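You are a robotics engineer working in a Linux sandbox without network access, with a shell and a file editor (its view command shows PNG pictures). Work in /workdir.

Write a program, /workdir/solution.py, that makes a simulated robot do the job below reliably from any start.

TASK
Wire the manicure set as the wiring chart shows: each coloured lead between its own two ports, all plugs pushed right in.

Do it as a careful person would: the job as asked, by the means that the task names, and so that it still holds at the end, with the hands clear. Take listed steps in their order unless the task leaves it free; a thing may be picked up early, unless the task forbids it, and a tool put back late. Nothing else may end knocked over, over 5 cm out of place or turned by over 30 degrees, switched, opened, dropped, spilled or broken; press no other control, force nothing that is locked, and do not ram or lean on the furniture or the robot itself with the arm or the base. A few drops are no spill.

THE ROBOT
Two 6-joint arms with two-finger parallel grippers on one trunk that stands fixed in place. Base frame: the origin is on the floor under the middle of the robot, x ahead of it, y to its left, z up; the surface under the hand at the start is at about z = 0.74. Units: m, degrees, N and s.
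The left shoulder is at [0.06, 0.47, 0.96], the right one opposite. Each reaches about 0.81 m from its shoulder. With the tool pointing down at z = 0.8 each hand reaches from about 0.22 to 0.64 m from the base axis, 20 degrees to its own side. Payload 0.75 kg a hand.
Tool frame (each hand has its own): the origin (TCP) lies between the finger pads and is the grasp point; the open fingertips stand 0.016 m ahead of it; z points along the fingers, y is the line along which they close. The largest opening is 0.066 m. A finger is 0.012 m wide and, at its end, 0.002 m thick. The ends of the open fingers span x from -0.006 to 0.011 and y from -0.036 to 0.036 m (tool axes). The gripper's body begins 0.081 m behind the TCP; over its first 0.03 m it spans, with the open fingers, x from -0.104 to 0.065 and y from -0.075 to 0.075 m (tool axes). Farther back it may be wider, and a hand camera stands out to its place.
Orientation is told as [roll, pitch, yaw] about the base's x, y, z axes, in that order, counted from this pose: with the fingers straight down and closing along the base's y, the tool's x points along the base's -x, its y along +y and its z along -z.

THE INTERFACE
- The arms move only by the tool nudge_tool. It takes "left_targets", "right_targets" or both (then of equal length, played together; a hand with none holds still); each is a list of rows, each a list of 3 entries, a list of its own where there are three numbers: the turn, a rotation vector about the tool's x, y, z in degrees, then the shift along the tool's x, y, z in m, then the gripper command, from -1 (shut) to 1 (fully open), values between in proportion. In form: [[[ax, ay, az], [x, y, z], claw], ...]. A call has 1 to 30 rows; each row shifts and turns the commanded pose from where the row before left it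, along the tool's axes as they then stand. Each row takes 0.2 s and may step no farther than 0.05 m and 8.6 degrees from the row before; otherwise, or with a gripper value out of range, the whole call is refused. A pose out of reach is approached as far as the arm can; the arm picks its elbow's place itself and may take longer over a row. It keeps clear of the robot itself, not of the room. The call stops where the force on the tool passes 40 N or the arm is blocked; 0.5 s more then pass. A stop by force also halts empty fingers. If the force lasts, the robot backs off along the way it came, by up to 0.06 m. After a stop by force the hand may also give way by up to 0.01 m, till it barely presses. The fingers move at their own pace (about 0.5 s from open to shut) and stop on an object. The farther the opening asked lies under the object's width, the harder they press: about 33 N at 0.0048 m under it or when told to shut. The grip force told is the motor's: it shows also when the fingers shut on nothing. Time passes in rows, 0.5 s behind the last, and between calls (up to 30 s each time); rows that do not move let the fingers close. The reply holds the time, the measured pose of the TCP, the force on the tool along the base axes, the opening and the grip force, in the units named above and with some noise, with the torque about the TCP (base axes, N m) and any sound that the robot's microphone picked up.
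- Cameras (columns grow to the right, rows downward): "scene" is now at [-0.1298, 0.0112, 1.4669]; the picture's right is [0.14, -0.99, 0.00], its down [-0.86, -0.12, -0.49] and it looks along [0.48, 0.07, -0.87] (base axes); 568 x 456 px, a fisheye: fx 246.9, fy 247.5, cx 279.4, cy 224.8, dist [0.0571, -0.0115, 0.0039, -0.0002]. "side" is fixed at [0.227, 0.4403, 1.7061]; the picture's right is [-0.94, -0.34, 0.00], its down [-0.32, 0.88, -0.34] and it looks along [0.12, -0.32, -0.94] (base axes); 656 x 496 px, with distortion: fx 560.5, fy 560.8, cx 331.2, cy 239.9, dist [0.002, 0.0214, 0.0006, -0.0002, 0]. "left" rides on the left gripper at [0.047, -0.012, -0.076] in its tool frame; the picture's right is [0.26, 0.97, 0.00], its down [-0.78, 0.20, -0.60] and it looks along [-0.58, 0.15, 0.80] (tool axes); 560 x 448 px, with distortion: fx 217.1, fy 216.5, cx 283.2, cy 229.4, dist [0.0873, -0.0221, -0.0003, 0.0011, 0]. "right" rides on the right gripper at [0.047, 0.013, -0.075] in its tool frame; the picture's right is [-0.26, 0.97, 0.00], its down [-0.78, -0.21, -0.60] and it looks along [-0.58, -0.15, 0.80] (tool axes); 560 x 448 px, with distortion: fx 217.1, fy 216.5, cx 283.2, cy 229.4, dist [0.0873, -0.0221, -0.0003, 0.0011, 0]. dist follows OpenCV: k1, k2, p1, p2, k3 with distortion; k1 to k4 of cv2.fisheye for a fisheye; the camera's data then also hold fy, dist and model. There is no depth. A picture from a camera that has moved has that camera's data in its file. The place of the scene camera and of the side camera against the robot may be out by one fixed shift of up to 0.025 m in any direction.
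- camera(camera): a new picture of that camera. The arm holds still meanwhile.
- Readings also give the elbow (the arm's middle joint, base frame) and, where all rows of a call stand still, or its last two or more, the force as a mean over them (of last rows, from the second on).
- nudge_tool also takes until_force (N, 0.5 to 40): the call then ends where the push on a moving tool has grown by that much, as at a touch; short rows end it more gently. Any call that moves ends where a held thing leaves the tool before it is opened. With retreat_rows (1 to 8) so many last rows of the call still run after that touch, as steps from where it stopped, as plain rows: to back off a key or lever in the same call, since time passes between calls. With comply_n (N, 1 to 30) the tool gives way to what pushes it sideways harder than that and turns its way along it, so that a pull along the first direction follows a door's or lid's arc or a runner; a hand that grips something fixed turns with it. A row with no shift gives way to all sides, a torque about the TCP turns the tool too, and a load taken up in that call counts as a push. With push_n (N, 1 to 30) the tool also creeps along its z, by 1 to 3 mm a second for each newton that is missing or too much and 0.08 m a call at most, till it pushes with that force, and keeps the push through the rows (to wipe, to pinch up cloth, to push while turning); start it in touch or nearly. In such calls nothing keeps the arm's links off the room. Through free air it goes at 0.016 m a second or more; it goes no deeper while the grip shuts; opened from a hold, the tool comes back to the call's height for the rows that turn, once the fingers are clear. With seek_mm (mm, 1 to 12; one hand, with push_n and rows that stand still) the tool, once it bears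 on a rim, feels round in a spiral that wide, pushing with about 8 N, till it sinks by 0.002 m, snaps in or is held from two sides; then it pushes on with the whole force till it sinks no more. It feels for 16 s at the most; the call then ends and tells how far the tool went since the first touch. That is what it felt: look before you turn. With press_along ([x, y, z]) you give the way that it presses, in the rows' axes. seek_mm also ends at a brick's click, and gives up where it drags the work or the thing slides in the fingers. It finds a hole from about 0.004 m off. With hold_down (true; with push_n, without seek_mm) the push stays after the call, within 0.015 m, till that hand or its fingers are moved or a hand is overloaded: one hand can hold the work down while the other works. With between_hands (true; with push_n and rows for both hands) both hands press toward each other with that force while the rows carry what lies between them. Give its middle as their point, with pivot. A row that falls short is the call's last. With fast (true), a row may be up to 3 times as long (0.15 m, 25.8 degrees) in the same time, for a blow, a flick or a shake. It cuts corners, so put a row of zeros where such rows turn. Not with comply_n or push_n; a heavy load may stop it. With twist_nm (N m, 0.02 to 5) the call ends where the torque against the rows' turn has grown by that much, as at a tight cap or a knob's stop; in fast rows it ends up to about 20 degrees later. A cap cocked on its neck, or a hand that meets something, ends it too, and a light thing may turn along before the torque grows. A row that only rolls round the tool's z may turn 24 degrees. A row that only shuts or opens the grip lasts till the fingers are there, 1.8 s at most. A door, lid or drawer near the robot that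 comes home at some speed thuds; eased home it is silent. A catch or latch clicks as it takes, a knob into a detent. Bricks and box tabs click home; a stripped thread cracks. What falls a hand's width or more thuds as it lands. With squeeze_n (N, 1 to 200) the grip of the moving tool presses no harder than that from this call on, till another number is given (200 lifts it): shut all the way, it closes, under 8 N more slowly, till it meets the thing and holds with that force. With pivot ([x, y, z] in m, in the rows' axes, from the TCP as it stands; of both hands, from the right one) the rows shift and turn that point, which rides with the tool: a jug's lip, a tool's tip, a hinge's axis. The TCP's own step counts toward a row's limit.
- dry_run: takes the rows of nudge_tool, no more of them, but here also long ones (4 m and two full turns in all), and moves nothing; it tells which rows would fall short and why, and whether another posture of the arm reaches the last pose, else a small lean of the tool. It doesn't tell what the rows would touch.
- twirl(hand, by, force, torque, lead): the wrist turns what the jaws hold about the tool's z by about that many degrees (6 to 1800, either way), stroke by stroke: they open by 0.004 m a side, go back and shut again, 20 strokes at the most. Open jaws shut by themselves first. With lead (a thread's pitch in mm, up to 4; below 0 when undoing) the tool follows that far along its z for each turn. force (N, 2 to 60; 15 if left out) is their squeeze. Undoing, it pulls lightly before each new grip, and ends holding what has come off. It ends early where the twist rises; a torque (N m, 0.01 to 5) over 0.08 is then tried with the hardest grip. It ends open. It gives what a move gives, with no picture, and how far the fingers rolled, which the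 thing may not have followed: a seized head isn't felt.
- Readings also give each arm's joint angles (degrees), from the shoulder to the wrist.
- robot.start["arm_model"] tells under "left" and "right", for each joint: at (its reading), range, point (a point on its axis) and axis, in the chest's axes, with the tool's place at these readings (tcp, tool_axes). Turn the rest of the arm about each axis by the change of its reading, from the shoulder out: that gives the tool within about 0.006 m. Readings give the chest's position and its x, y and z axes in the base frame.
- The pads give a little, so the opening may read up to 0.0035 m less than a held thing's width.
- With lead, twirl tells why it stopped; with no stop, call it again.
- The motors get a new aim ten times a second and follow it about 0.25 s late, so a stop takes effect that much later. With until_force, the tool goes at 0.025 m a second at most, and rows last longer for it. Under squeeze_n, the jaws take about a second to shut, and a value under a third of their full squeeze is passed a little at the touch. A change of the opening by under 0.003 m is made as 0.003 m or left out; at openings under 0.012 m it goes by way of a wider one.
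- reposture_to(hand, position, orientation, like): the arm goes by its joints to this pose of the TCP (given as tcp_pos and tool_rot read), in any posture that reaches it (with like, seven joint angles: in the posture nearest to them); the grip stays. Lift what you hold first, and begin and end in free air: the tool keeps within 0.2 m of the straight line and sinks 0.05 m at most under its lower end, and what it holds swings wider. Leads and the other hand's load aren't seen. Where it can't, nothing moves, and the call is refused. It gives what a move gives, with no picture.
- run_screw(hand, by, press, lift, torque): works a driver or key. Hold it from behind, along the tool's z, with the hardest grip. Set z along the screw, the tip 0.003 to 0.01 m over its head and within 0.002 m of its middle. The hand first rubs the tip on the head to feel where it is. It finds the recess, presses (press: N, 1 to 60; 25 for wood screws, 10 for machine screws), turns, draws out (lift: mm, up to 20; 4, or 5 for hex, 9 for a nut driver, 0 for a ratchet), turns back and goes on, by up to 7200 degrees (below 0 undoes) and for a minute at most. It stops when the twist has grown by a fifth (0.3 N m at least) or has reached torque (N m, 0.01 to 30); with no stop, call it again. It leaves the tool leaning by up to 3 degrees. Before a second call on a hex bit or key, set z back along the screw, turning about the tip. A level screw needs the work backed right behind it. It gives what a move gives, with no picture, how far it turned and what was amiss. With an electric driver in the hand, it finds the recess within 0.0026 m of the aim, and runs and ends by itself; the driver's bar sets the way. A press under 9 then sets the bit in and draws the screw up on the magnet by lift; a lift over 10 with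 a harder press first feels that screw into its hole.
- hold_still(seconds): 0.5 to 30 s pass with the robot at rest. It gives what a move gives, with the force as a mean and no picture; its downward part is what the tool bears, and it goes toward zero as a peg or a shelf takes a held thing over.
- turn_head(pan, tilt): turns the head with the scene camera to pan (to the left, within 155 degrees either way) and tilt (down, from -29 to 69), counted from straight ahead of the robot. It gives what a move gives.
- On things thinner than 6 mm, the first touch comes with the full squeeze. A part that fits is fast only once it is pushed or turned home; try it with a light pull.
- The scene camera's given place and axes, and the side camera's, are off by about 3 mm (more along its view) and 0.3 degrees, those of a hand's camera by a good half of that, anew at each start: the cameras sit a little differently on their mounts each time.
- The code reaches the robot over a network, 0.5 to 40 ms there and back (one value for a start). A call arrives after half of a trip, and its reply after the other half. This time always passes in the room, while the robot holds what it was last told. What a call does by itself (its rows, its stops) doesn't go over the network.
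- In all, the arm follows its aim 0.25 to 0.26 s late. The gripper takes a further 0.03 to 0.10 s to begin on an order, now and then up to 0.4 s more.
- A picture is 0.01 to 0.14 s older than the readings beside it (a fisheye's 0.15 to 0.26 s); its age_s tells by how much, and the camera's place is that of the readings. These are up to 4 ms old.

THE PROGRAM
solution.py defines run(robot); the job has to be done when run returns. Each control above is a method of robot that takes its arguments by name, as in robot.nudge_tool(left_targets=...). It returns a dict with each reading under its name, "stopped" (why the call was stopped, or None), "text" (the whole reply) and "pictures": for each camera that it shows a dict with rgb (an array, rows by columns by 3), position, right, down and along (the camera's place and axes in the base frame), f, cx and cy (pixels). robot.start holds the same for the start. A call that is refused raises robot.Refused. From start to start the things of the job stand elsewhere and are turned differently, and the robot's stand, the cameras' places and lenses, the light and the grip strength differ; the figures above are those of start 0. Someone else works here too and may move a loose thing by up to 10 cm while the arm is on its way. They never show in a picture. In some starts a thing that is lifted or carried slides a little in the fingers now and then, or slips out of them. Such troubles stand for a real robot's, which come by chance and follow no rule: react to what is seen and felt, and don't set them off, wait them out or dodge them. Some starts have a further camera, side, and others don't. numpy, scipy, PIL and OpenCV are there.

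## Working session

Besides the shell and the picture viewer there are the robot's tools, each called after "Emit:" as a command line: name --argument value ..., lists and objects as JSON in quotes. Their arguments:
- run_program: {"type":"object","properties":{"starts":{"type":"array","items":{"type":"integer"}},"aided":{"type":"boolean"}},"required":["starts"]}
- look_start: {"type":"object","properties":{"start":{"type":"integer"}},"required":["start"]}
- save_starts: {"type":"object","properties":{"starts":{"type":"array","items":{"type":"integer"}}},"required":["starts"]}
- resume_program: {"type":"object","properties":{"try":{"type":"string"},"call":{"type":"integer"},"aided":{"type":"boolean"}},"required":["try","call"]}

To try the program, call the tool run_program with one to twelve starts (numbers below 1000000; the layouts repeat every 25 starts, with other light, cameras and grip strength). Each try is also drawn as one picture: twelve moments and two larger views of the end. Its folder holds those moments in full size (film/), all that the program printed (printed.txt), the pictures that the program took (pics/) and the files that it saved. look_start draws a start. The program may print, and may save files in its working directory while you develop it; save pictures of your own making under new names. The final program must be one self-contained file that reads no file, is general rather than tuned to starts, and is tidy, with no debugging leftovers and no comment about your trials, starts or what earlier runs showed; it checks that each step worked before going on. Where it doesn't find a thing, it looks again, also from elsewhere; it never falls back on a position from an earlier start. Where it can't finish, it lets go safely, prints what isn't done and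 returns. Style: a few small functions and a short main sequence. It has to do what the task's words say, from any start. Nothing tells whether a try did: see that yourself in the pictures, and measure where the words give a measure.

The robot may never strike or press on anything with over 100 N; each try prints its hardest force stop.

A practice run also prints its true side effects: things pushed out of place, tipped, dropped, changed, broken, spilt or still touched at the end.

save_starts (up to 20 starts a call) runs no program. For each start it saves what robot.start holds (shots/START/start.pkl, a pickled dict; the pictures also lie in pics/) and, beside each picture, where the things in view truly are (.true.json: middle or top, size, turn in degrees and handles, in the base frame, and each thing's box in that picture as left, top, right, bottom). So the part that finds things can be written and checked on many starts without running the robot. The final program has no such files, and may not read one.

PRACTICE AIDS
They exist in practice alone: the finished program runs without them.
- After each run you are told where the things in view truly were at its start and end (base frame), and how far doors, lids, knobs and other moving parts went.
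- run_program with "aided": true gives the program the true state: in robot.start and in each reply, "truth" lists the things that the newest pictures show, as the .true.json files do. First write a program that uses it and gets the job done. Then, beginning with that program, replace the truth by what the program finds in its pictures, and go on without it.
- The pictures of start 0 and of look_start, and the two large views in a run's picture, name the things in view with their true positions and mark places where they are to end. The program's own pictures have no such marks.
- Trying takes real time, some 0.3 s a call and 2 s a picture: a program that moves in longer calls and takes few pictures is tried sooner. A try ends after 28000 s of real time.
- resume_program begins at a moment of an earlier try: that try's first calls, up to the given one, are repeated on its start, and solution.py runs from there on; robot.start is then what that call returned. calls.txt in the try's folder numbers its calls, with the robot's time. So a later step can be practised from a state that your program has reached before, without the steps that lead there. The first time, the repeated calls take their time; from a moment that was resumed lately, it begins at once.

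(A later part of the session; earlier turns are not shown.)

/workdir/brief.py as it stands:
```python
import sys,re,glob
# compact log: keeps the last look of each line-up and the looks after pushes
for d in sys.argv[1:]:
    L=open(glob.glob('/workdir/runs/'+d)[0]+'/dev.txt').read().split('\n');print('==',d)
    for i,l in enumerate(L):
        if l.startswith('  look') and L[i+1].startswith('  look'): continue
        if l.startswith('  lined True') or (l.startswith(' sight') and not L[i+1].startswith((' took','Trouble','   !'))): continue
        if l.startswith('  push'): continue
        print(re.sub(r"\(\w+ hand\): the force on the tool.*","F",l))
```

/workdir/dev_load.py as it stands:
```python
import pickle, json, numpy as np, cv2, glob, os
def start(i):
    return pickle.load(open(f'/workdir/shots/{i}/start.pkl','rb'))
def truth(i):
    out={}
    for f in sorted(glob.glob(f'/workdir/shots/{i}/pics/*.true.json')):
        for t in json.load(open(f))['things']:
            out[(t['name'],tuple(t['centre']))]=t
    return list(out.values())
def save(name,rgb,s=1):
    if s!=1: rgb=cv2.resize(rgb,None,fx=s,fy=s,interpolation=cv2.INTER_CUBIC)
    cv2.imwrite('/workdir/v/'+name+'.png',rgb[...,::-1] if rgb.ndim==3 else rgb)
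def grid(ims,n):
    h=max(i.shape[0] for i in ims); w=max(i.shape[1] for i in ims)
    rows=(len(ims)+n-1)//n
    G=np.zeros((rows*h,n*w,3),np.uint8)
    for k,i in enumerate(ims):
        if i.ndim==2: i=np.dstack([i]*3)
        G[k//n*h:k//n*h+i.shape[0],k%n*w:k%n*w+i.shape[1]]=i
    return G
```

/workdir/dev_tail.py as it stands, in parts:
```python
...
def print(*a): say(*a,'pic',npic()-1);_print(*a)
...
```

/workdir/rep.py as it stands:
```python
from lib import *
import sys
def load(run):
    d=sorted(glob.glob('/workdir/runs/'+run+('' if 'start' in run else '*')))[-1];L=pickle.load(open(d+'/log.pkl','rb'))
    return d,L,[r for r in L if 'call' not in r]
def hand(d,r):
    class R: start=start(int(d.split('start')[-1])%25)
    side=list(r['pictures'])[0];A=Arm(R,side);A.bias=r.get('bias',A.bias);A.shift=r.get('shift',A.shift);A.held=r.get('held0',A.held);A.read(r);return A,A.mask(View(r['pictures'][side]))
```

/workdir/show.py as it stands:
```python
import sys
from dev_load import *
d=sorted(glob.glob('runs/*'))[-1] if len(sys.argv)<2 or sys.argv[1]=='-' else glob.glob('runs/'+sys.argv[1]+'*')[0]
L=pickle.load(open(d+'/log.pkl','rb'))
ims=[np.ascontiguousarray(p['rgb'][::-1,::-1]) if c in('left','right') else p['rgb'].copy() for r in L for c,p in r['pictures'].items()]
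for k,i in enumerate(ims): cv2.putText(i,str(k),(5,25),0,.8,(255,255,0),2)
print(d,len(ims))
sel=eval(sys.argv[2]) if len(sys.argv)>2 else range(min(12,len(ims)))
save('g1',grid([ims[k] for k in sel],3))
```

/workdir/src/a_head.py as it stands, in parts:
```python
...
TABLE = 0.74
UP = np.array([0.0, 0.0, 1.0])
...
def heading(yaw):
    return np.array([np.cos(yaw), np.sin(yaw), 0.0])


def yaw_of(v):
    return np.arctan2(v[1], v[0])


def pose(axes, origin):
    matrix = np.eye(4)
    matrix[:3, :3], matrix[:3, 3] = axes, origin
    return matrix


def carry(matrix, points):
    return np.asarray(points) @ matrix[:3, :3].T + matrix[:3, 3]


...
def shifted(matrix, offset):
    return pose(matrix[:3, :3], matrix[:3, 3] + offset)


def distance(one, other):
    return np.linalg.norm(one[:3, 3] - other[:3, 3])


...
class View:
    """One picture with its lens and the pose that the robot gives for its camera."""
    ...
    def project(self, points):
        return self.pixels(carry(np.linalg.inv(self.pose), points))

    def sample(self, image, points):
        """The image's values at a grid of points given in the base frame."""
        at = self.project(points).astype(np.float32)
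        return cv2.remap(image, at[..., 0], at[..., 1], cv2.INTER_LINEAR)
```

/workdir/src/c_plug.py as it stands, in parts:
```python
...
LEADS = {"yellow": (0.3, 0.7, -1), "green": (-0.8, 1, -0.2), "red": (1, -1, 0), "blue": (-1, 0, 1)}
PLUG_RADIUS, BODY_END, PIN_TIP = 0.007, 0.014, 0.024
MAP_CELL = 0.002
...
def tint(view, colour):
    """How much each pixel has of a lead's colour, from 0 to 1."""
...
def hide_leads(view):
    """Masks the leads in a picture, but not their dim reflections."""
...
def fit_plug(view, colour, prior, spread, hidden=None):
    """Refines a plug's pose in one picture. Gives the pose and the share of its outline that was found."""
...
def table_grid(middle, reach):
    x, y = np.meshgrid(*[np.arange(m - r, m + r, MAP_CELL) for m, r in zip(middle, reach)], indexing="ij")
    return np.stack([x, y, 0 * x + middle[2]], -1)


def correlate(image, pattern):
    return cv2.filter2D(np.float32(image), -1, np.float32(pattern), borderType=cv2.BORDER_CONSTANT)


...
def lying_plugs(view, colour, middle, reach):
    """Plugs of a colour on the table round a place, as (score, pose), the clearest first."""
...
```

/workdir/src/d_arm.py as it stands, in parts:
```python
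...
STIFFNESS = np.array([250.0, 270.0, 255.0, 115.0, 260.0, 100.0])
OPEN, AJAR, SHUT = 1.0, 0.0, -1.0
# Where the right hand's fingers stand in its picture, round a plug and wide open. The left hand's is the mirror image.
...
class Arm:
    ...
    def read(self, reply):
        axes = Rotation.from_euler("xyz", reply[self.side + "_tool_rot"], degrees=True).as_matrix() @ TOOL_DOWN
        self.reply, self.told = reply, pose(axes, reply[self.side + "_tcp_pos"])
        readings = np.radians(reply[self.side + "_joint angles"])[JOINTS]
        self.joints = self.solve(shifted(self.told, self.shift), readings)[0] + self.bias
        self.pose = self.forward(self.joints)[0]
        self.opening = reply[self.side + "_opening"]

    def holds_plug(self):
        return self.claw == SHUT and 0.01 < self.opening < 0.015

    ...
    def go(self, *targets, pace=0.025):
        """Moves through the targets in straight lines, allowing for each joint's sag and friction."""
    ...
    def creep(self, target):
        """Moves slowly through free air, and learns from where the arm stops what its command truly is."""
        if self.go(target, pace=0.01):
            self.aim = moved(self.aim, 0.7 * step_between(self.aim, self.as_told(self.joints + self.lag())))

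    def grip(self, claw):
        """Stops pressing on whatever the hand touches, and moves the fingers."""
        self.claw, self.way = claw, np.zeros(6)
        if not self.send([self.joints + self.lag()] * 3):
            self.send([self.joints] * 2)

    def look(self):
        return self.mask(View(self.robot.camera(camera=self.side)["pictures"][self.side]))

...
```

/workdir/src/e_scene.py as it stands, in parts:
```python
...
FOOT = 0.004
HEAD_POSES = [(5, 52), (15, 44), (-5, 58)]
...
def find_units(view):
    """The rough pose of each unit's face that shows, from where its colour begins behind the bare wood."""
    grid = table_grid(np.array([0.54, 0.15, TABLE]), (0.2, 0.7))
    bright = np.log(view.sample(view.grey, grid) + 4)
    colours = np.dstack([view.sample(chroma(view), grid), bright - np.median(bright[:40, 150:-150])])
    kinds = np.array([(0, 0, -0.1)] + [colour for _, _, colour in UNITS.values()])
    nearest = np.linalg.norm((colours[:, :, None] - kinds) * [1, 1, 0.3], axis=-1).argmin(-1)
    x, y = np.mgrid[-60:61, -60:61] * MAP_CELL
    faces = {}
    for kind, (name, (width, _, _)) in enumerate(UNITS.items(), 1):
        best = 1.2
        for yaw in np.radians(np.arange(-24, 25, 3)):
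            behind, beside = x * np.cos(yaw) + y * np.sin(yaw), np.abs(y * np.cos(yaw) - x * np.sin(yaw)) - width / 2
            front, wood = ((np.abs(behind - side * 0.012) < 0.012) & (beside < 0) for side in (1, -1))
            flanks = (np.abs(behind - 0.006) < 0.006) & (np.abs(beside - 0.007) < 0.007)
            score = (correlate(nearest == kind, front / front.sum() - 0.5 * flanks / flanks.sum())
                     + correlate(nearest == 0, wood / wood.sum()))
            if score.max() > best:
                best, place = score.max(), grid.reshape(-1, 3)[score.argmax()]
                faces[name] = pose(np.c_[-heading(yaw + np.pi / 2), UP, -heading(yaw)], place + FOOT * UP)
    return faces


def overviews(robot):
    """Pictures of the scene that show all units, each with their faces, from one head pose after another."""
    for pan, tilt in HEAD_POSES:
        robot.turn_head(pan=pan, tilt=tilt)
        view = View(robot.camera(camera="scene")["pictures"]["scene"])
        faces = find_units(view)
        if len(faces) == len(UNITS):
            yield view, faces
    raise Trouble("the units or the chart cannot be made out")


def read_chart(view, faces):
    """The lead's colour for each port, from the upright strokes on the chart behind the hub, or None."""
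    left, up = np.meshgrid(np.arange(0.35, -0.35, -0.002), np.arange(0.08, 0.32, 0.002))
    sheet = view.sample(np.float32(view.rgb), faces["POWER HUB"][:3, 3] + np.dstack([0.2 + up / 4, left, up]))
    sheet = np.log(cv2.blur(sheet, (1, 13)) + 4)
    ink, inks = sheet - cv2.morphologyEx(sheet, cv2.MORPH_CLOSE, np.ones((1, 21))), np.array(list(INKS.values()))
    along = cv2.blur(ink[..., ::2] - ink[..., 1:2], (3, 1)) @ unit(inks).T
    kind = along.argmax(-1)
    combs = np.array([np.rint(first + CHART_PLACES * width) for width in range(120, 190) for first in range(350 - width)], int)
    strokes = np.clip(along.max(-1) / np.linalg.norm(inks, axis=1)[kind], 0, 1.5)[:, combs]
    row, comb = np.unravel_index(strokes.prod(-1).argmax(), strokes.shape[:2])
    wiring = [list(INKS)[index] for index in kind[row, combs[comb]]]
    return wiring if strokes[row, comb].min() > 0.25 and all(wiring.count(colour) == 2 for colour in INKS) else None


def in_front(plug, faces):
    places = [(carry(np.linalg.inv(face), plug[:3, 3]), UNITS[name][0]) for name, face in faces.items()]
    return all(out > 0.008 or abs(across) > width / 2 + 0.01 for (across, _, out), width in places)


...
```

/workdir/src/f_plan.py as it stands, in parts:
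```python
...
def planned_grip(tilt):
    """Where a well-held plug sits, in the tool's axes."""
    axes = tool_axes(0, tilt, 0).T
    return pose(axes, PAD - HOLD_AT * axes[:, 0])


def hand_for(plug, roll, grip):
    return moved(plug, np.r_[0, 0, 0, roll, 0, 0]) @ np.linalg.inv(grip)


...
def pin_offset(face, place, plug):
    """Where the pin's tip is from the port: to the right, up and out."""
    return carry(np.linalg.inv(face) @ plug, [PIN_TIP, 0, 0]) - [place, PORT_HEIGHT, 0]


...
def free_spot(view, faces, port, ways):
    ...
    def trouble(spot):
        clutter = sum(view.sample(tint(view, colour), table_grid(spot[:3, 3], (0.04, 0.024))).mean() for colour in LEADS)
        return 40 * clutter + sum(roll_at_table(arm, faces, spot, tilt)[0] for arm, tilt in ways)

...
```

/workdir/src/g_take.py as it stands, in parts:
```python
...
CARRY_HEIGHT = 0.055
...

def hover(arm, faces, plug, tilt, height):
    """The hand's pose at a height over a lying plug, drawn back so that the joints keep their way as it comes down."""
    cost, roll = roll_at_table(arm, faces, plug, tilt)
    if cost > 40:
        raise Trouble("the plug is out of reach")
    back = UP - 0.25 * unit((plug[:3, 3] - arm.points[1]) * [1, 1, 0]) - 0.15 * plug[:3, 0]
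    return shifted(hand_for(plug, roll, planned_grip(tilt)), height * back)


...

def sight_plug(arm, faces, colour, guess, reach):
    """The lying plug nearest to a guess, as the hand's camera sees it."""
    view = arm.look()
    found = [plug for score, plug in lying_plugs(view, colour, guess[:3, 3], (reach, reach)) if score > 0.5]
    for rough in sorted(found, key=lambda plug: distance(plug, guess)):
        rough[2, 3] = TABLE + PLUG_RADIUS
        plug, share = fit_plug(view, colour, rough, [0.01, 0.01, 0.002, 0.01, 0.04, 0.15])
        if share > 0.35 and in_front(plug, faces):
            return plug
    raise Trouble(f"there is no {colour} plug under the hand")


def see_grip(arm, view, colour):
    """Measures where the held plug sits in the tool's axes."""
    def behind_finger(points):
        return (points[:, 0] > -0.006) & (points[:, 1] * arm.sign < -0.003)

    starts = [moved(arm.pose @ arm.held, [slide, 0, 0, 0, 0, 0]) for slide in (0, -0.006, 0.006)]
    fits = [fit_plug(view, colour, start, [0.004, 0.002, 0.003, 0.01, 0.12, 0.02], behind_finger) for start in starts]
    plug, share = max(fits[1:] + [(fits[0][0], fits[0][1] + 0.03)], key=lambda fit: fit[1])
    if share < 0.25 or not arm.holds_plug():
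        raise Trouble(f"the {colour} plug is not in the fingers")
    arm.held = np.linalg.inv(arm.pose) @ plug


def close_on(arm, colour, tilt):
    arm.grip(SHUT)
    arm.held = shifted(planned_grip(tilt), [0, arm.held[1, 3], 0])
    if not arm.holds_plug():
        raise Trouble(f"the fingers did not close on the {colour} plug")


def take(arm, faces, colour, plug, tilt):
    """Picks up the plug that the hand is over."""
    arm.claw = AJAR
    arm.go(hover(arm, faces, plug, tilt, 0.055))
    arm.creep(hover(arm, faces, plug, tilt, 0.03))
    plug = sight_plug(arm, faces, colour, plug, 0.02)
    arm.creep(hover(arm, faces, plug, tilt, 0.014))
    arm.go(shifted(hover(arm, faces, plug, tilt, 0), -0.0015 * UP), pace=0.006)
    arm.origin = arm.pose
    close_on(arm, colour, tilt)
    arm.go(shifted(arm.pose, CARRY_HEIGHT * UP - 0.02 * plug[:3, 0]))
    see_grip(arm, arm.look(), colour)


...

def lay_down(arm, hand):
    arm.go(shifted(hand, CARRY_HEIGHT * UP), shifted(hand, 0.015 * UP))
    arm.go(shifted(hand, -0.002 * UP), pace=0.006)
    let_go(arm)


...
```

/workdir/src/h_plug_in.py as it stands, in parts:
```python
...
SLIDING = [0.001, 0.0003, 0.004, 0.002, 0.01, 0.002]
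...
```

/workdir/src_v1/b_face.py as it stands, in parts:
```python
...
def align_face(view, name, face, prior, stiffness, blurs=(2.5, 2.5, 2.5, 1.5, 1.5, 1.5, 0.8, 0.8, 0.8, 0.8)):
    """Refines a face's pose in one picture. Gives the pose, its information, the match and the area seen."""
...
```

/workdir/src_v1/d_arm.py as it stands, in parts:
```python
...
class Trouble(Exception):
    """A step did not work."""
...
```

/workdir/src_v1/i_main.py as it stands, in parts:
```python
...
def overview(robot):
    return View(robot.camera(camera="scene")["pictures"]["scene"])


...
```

View /workdir/v/g1.png

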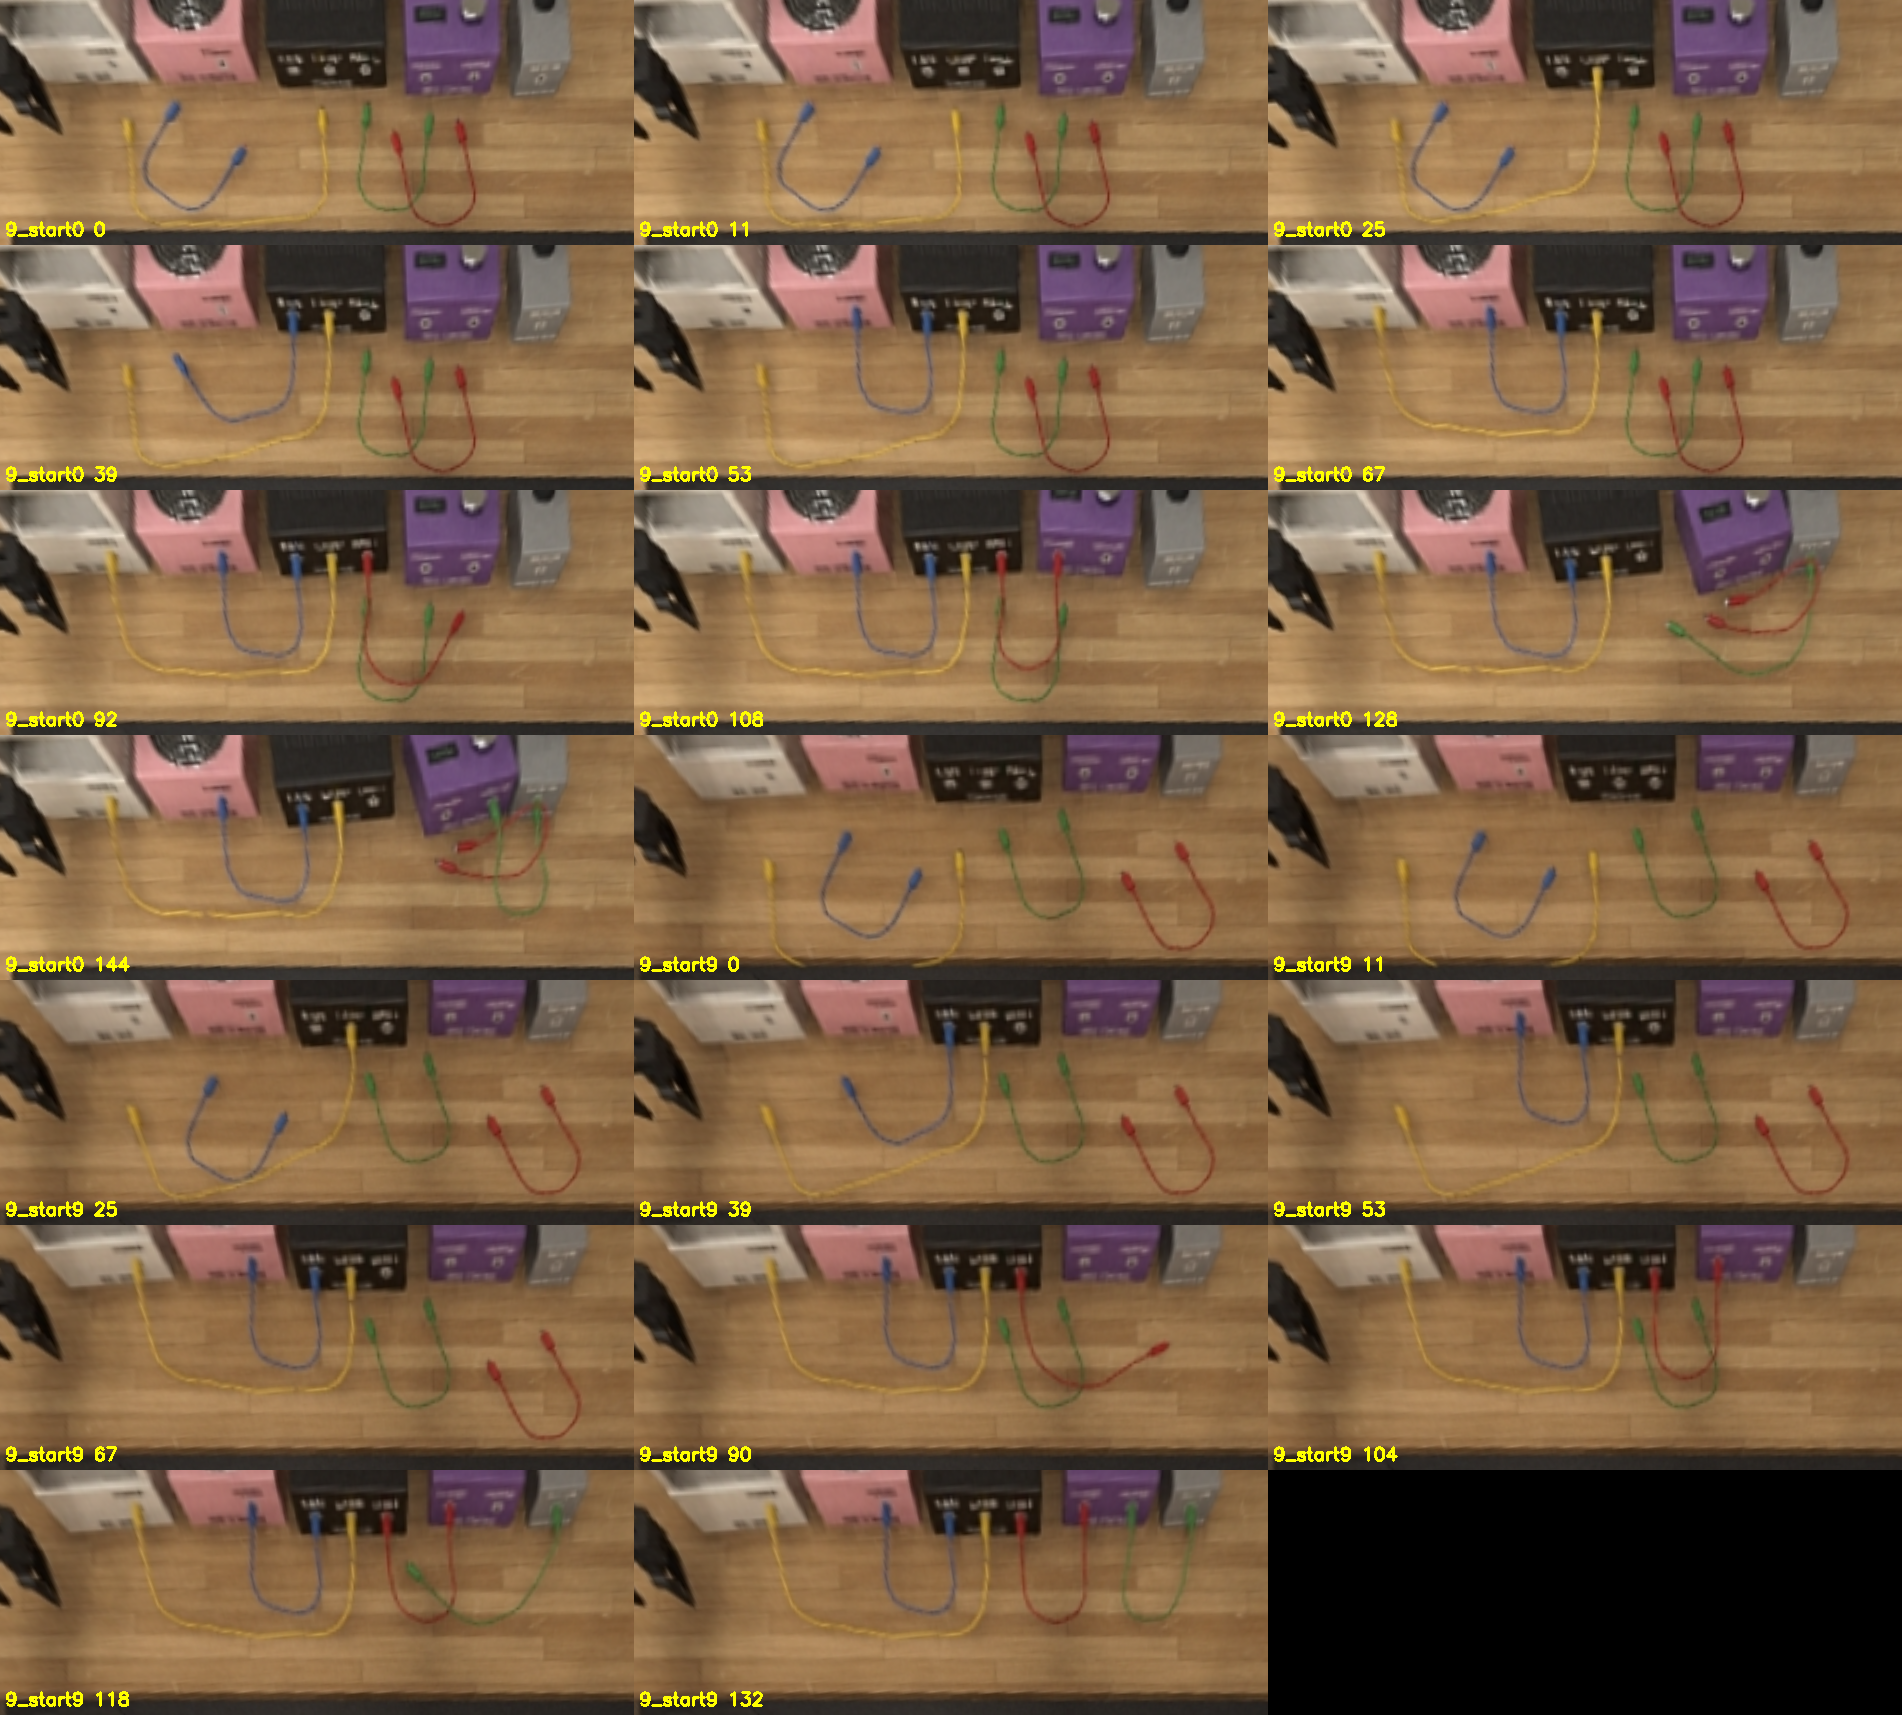

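```bash
cd /workdir && python brief.py 019_start0 | sed -n '/PORT 4/,$p' | cut -c1-200 | head -60; grep -n "" runs/019_start0/calls.txt | sed -n '325,345p' | cut -c1-110
```

```text
PORT 4 red attempt 0 call 201 pic 67
 inspect 68 l POWER m0.98 a13 depth None s0.00
 sight 70 l [383.8 21.5 746.0] yaw 15 pitch -0 moved [-0.2 -0.2 1.5] s0.64
 took 71 left tilt 18 0.0124 [0.8 1.6 -1.5] [-1.2 0.1] s0.57
  look 77 [0.6 -0.2 3.1] true [0.0 1.0 5.0] 90 s0.57 m0.95 a6 g [-0.3 0.9 12.2] 18 k1.000 F14 r-20 e88 w25
  look 78 [0.2 -1.0 -4.7] true [-0.4 0.2 -3.0] 88 s0.57 m0.78 a7 g [-0.1 1.1 12.3] 20 k1.000 F26 r-20 e87 w26
  look 79 [4.0 0.1 -12.9] true [-0.4 0.2 -5.9] 88 s0.57 m0.40 a11 g [0.1 0.9 12.2] 23 k0.985 F18 r-20 e85 w25
  home False [3.9 0.7 -12.0] k0.976
  look 83 [1.2 0.6 4.4] true [2.0 -2.6 -0.8] 91 s0.56 m0.80 a7 g [-0.2 0.7 12.3] 22 k0.940 F17 r-20 e87 w23
  look 84 [2.2 -0.3 4.4] true [2.4 -3.6 -0.8] 91 s0.56 m0.83 a7 g [-0.3 1.3 12.1] 22 k0.940 F24 r-20 e87 w23
  home False [2.1 0.3 5.3] k0.931
  look 88 [0.7 1.0 3.3] true [0.9 0.4 2.2] 91 s0.56 m0.83 a7 g [-0.3 0.8 12.3] 22 k0.984 F16 r-20 e88 w22
  look 89 [-0.1 0.6 -1.9] true [1.1 0.4 -2.8] 91 s0.57 m0.67 a7 g [0.2 0.9 12.0] 22 k0.984 F22 r-20 e87 w23
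   ! 273 ['heard: snap']
  look 90 [-0.0 -0.4 -11.2] true [0.3 0.4 -9.8] 91 s0.56 m0.79 a9 g [0.3 0.7 12.4] 22 k0.993 F23 r-20 e85 w24
  home True [-0.1 -0.0 -10.6] k0.986
 inspect 91 l POWER m0.95 a19 depth 9.5 s0.78
PORT 5 red attempt 0 call 279 pic 92
 inspect 93 r DRILL m0.95 a25 depth None s0.00
 sight 95 r [405.5 -99.0 747.0] yaw -29 pitch -0 moved [-0.2 0.8 1.5] s0.78
 took 96 right tilt 18 0.0124 [0.2 -0.4 1.0] [-1.4 -0.9] s0.53
  look 102 [-0.8 0.6 2.9] true [-0.2 1.6 5.3] 89 s0.53 m0.85 a7 g [-1.8 -0.1 11.9] 16 k1.000 F17 r10 e80 w40
  look 103 [0.2 -1.1 -4.7] true [0.9 -0.3 -2.6] 87 s0.53 m0.74 a9 g [-1.7 0.0 12.3] 19 k1.000 F27 r10 e79 w41
  look 104 [0.2 0.1 -6.2] true [0.2 0.6 -6.0] 89 s0.53 m0.81 a11 g [-0.8 0.0 11.6] 21 k0.984 F26 r10 e79 w39
  look 105 [-0.1 -0.1 -6.9] true [-0.0 -0.3 -5.8] 87 s0.53 m0.87 a13 g [-0.6 0.1 12.5] 24 k0.985 F29 r10 e76 w39
   ! 323 ['heard: snap']
  look 106 [0.3 -0.2 -10.5] true [-0.4 -0.4 -9.8] 89 s0.49 m0.87 a13 g [-0.3 0.4 12.3] 25 k0.983 F39 r10 e75 w40
  home True [0.3 0.0 -10.2] k0.979
 inspect 107 r DRILL m0.92 a13 depth 10.4 s0.77
PORT 7 green attempt 0 call 330 pic 108
 inspect 109 r HANDP m0.92 a22 depth None s0.00
 sight 111 r [417.6 -49.6 746.1] yaw -7 pitch -0 moved [1.6 -0.7 -0.8] s0.62
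 took 112 right tilt 18 0.0124 [-2.6 -0.0 2.6] [1.0 -0.4] s0.28
   ! 345 ['heard: pop', 'stopped in row 9 F
  look 114 [-8.4 0.3 35.1] true [-8.9 0.2 33.8] 88 s0.45 m0.93 a10 g [-0.2 0.3 10.0] 19 k1.000 F9 r0 e119 w27
   ! 351 ['heard: pop']
  look 118 [0.9 -4.7 -3.5] true [0.4 0.6 2.6] 89 s0.28 m0.94 a5 g [-5.2 0.6 15.3] 22 k1.000 F14 r0 e113 w28
  lined False
  look 122 [0.2 -1.4 0.8] true [-0.6 -0.6 2.5] 91 s0.35 m0.88 a5 g [-1.4 0.5 11.5] 19 k1.000 F13 r0 e115 w26
  look 123 [0.5 -1.9 -7.4] true [0.0 -0.3 -3.4] 87 s0.29 m0.89 a4 g [-3.2 0.3 14.9] 18 k1.000 F17 r0 e112 w29
  look 124 [0.3 3.5 -24.6] true [0.6 3.5 -3.2] 84 s0.31 m0.34 a9 g [-3.6 0.2 16.3] 20 k0.972 F22 r0 e108 w30
   ! 381 ['stopped in row 1 F
  look 125 [0.2 0.1 -35.1] true [-0.3 3.1 -4.3] 83 s0.30 m0.32 a9 g [-3.0 -0.1 16.6] 21 k1.020 F3 r0 e107 w32
   ! 384 ['heard: snap']
   ! 385 ['stopped in row 1 F
  look 126 [-0.1 0.7 -35.8] true [-0.5 1.5 -8.4] 84 s0.33 m0.21 a10 g [-0.8 0.3 13.7] 22 k1.021 F4 r0 e107 w31
  home True [-0.0 -0.0 -36.9] k1.031
 inspect 127 r HANDP m0.89 a14 depth 8.5 s0.49
PORT 6 green attempt 0 call 391 pic 128
 inspect 129 r DRILL m0.95 a22 depth None s0.00
 sight 131 r [394.5 -15.7 746.7] yaw 58 pitch -1 moved [-0.3 -0.6 1.5] s0.76
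 took 132 right tilt 18 0.0124 [-0.7 1.8 3.8] [-3.8 0.7] s0.44
  look 138 [0.6 -0.2 4.0] true [1.8 0.6 5.9] 89 s0.47 m0.93 a19 g [-0.9 0.4 9.3] 14 k1.000 F14 r20 e104 w30
  look 139 [-0.3 -0.4 -4.9] true [0.7 -0.3 -2.9] 87 s0.45 m0.93 a22 g [-0.9 0.4 10.2] 15 k1.000 F24 r20 e102 w31
   ! 429 ['stopped in row 1 F
  look 140 [-0.3 -0.1 -6.3] true [-0.2 -0.3 -5.3] 87 s0.42 m0.92 a23 g [-1.1 0.7 9.8] 17 k0.994 F4 r20 e101 w31
  look 141 [-0.4 -0.0 -8.9] true [0.4 0.2 -7.3] 88 s0.41 m0.93 a23 g [-0.7 0.2 10.1] 18 k0.992 F32 r20 e101 w28
   ! 435 ['heard: snap']
  look 142 [-0.6 -0.0 -10.1] true [0.8 0.2 -9.2] 88 s0.41 m0.93 a23 g [-0.2 0.4 10.0] 19 k0.991 F40 r20 e101 w27
  home True [-0.6 0.1 -10.0] k0.989
325:325 286.9 s camera
326:326 288.2 s nudge_tool
327:327 289.3 s nudge_tool
328:328 290.2 s nudge_tool
329:329 290.3 s camera
330:330 294.4 s nudge_tool
331:331 295.5 s turn_head
332:332 295.5 s camera
333:333 300.1 s nudge_tool
334:334 300.1 s camera
335:335 302.7 s nudge_tool
336:336 302.8 s camera
337:337 303.8 s nudge_tool
338:338 304.9 s nudge_tool
339:339 304.9 s camera
340:340 306.0 s nudge_tool
341:341 307.1 s nudge_tool
342:342 308.2 s nudge_tool
343:343 309.4 s nudge_tool
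344:344 309.4 s camera
345:345 311.7 s nudge_tool
```

```bash
cd /workdir && python show.py 019_start0 "[110,111,112,130,131,132]"
```

```text
runs/019_start0 154
```

View /workdir/v/g1.png

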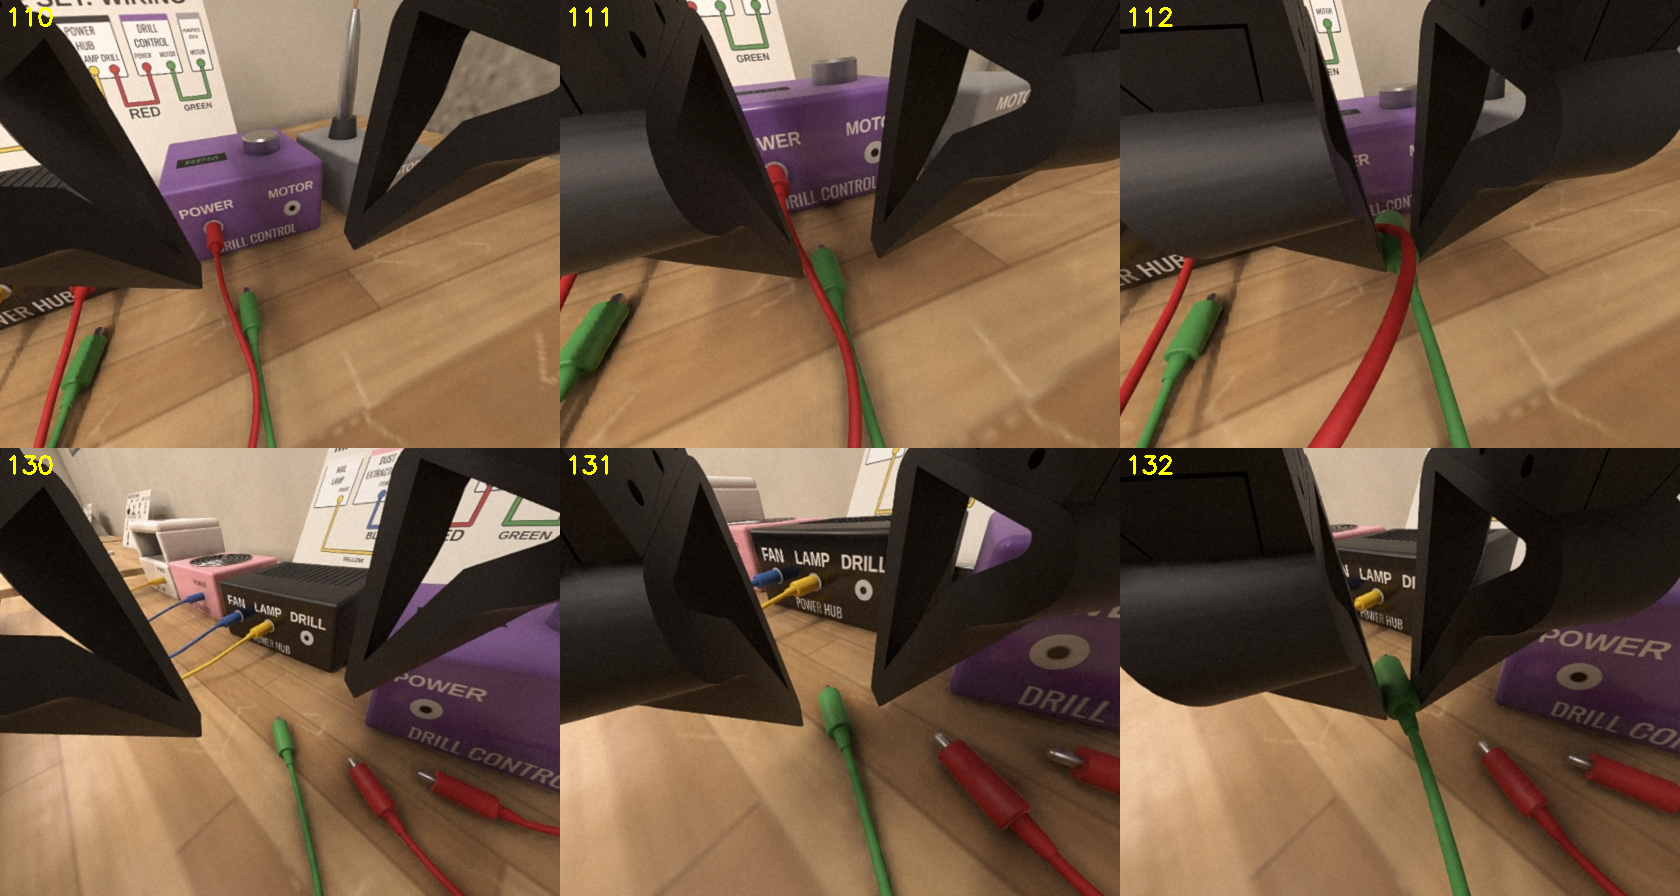

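```bash
cd /workdir && cp -r src src_v2 && python - <<'E'
import re
def sub(f,a,b,n=1):
    s=open('src/'+f).read();assert s.count(a)>=1,(f,a);open('src/'+f,'w').write(s.replace(a,b) if n==0 else s.replace(a,b,n))
sub('d_arm.py','OPEN, AJAR, SHUT = 1.0, 0.0, -1.0','OPEN, AJAR, NARROW, SHUT = 1.0, 0.0, -0.34, -1.0')
sub('d_arm.py','0.01 < self.opening < 0.015','0.01 < self.opening < 0.0138')
# units: no two in one place
sub('e_scene.py','''    faces = {}
    for kind,''','''    faces, vacant = {}, np.ones(nearest.shape, bool)
    for kind,''')
sub('e_scene.py','''                     + correlate(nearest == 0, wood / wood.sum()))
''','''                     + correlate(nearest == 0, wood / wood.sum())) * vacant
''')
sub('e_scene.py','''place + FOOT * UP)
    return faces
''','''place + FOOT * UP)
        if name in faces:
            vacant &= np.abs(grid[..., 1] - faces[name][1, 3]) > width / 2 + 0.02
    return faces
''')
s=open('src/e_scene.py').read()
a=s.index('def overviews');b=s.index('def read_chart')
s=s[:a]+'''def overview(robot, faces, attempt):
    """A picture of the scene, from another head pose at each attempt. Sets the faces of the units that show in it."""
    pan, tilt = HEAD_POSES[attempt % len(HEAD_POSES)]
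    robot.turn_head(pan=pan, tilt=tilt)
    view = View(robot.camera(camera="scene")["pictures"]["scene"])
    faces.update(find_units(view))
    return view


'''+s[b:]
s+='''

def clutter(view, spot, colours):
    """How much of the table round a plug's place is covered by these leads."""
    x, y = np.mgrid[-0.04:0.04:MAP_CELL, -0.024:0.024:MAP_CELL]
    return sum(view.sample(tint(view, colour), carry(spot, np.dstack([x, y, 0 * x]))).mean() for colour in colours)
'''
open('src/e_scene.py','w').write(s)
sub('f_plan.py','''        clutter = sum(view.sample(tint(view, colour), table_grid(spot[:3, 3], (0.04, 0.024))).mean() for colour in LEADS)
        return 40 * clutter + sum(''','''        return 40 * clutter(view, spot, LEADS) + sum(''')
s=open('src/g_take.py').read()
a=s.index('def sight_plug');b=s.index('def see_grip')
s=s[:a]+'''def sight_plug(view, faces, colour, guess, reach):
    """The lying plug nearest to a guess, as a hand's camera sees it."""
    found = [plug for score, plug in lying_plugs(view, colour, guess[:3, 3], (reach, reach)) if score > 0.45]
    for rough in sorted(found, key=lambda plug: distance(plug, guess)):
        rough[2, 3] = TABLE + PLUG_RADIUS
        plug, share = fit_plug(view, colour, rough, [0.01, 0.01, 0.002, 0.01, 0.04, 0.15])
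        if share > 0.3 and in_front(plug, faces):
            return plug
    raise Trouble(f"there is no {colour} plug under the hand")


'''+s[b:]
a=s.index('def take(');b=s.index('def lay_down')
s=s[:a]+'''def snagged(arm, view, others):
    """Whether another lead lies on the held plug."""
    x, y = np.mgrid[-0.018:0.012:0.0005, -0.003:0.0031:0.001]
    top = carry(arm.pose @ arm.held, np.dstack([x, y * (x > -BODY_END), 0 * x]))
    return any((view.sample(tint(view, colour), top) > 0.6).mean() > 0.04 for colour in others)


def take(arm, faces, colour, plug, tilt):
    """Picks up the plug that the hand is over. The fingers come down shut and open low, so as to part the leads round it."""
    arm.claw = AJAR
    arm.go(hover(arm, faces, plug, tilt, 0.065))
    arm.creep(hover(arm, faces, plug, tilt, 0.043))
    table = arm.look()
    plug = sight_plug(table, faces, colour, plug, 0.02)
    arm.grip(SHUT)
    arm.creep(hover(arm, faces, plug, tilt, 0.017))
    arm.grip(NARROW)
    arm.go(shifted(hover(arm, faces, plug, tilt, 0), -0.0015 * UP), pace=0.006)
    arm.origin = arm.pose
    close_on(arm, colour, tilt)
    arm.go(shifted(arm.pose, CARRY_HEIGHT * UP - 0.02 * plug[:3, 0]))
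    view, others = arm.look(), set(LEADS) - {colour}
    if snagged(arm, view, others):
        steps = [0.035 * heading(yaw_of(plug[:3, 0]) + angle) for angle in np.radians([90, 135, 180, -135, -90])]
        arm.origin = shifted(arm.origin, min(steps, key=lambda step: clutter(table, shifted(plug, step), others)))
        raise Trouble(f"another lead came up with the {colour} plug")
    see_grip(arm, view, colour)


def let_go(arm):
    arm.grip(NARROW)
    arm.go(shifted(arm.pose, 0.03 * UP - 0.04 * arm.pose[:3, 2] + 0.01 * arm.pose[:3, 0]))


'''+s[b:]
s=s.replace('''    return shifted(hand_for(plug, roll, planned_grip(tilt)), height * back)''','''    return shifted(hand_for(plug, roll, expected_grip(arm, tilt)), height * back)''')
s=s.replace('''    arm.held = shifted(planned_grip(tilt), [0, arm.held[1, 3], 0])''','''    arm.held = expected_grip(arm, tilt)''')
s=s.replace('''def hover(''','''def expected_grip(arm, tilt):
    """The planned grip, as far to one side as the camera last saw a plug between the fingers."""
    return shifted(planned_grip(tilt), [0, arm.held[1, 3], 0])


def hover(''')
open('src/g_take.py','w').write(s)
E
cat > t21.py <<'E'
from rep import *
d,L,P=load('019_start0')
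print([(n,f[:2,3].round(2)) for n,f in find_units(View(P[144]['pictures']['scene'])).items()])
for k in (79,89,124,125,126):
    A0,_=hand(d,P[k-1]);A,v=hand(d,P[k]);r=P[k];name,_,place=r['port'];hide_leads(v)
    corners = [(x, y * q, z * q) for x, q in ((0, 0.007), (BODY_END, 0.007), (PIN_TIP, 0.003)) for y in (-1, 1) for z in (-1, 1)]
    cv2.fillConvexPoly(v.free, cv2.convexHull(np.int32(v.project(carry(A.pose @ r['held'], corners)))), 0)
    f0=P[k-1]['face'] if k not in (125,126) else last
    tip=lambda A,r:carry(A.pose@r['held'],[PIN_TIP,0,0])
    for share in (0,.5,1):
        f=shifted(f0,share*(tip(A,r)-tip(A0,P[k-1])))
        g,_,m,a=align_face(v,name,f,f,np.diag(1/np.square(SLIDING)))
        print(k,share,'m%.2f'%m,pin_offset(f,place,A.pose@r['held'])*1e3,pin_offset(g,place,A.pose@r['held'])*1e3,r['true'])
    last=g
E
python t21.py
```

```text
[('NAIL LAMP', array([0.5 , 0.55])), ('DUST EXTRACTOR', array([0.49, 0.34])), ('POWER HUB', array([0.49, 0.07])), ('DRILL CONTROL', array([ 0.47, -0.09])), ('HANDPIECE DOCK', array([0.41, 0.8 ]))]
79 0 m0.03 [  4.19  -0.96 -14.38] [  4.19  -0.96 -14.38] [-0.38  0.16 -5.86]
79 0.5 m0.72 [ 2.18 -1.   -9.53] [ 0.1  -0.93 -7.6 ] [-0.38  0.16 -5.86]
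79 1 m0.70 [ 0.18 -1.04 -4.69] [ 0.06 -0.9  -7.54] [-0.38  0.16 -5.86]
89 0 m0.63 [ 0.07 -0.49 -3.51] [ 0.07 -0.42 -3.6 ] [ 1.1   0.42 -2.82]
89 0.5 m0.64 [ 0.45 -0.28 -0.89] [ 0.06 -0.3  -3.36] [ 1.1   0.42 -2.82]
89 1 m0.65 [ 0.83 -0.07  1.72] [ 0.06 -0.18 -3.12] [ 1.1   0.42 -2.82]
124 0 m0.16 [  0.53   1.48 -27.54] [  0.53   1.48 -27.55] [ 0.59  3.49 -3.24]
124 0.5 m0.05 [  0.5   -0.21 -17.47] [  0.5   -0.21 -17.47] [ 0.59  3.49 -3.24]
124 1 m0.72 [ 0.47 -1.9  -7.4 ] [ 0.44 -1.99 -8.78] [ 0.59  3.49 -3.24]
125 0 m0.23 [ -0.08  -1.98 -14.28] [ -0.08  -1.98 -14.12] [-0.3   3.08 -4.29]
125 0.5 m0.71 [  0.18  -1.99 -11.53] [ 0.45 -2.11 -9.32] [-0.3   3.08 -4.29]
125 1 m0.69 [ 0.44 -1.99 -8.78] [ 0.45 -2.1  -9.27] [-0.3   3.08 -4.29]
126 0 m0.81 [ 0.06 -1.51 -9.93] [  0.52  -1.47 -12.34] [-0.46  1.49 -8.42]
126 0.5 m0.81 [ 0.25 -1.8  -9.6 ] [  0.56  -1.63 -12.61] [-0.46  1.49 -8.42]
126 1 m0.79 [ 0.45 -2.1  -9.27] [  0.59  -1.8  -12.92] [-0.46  1.49 -8.42]
```

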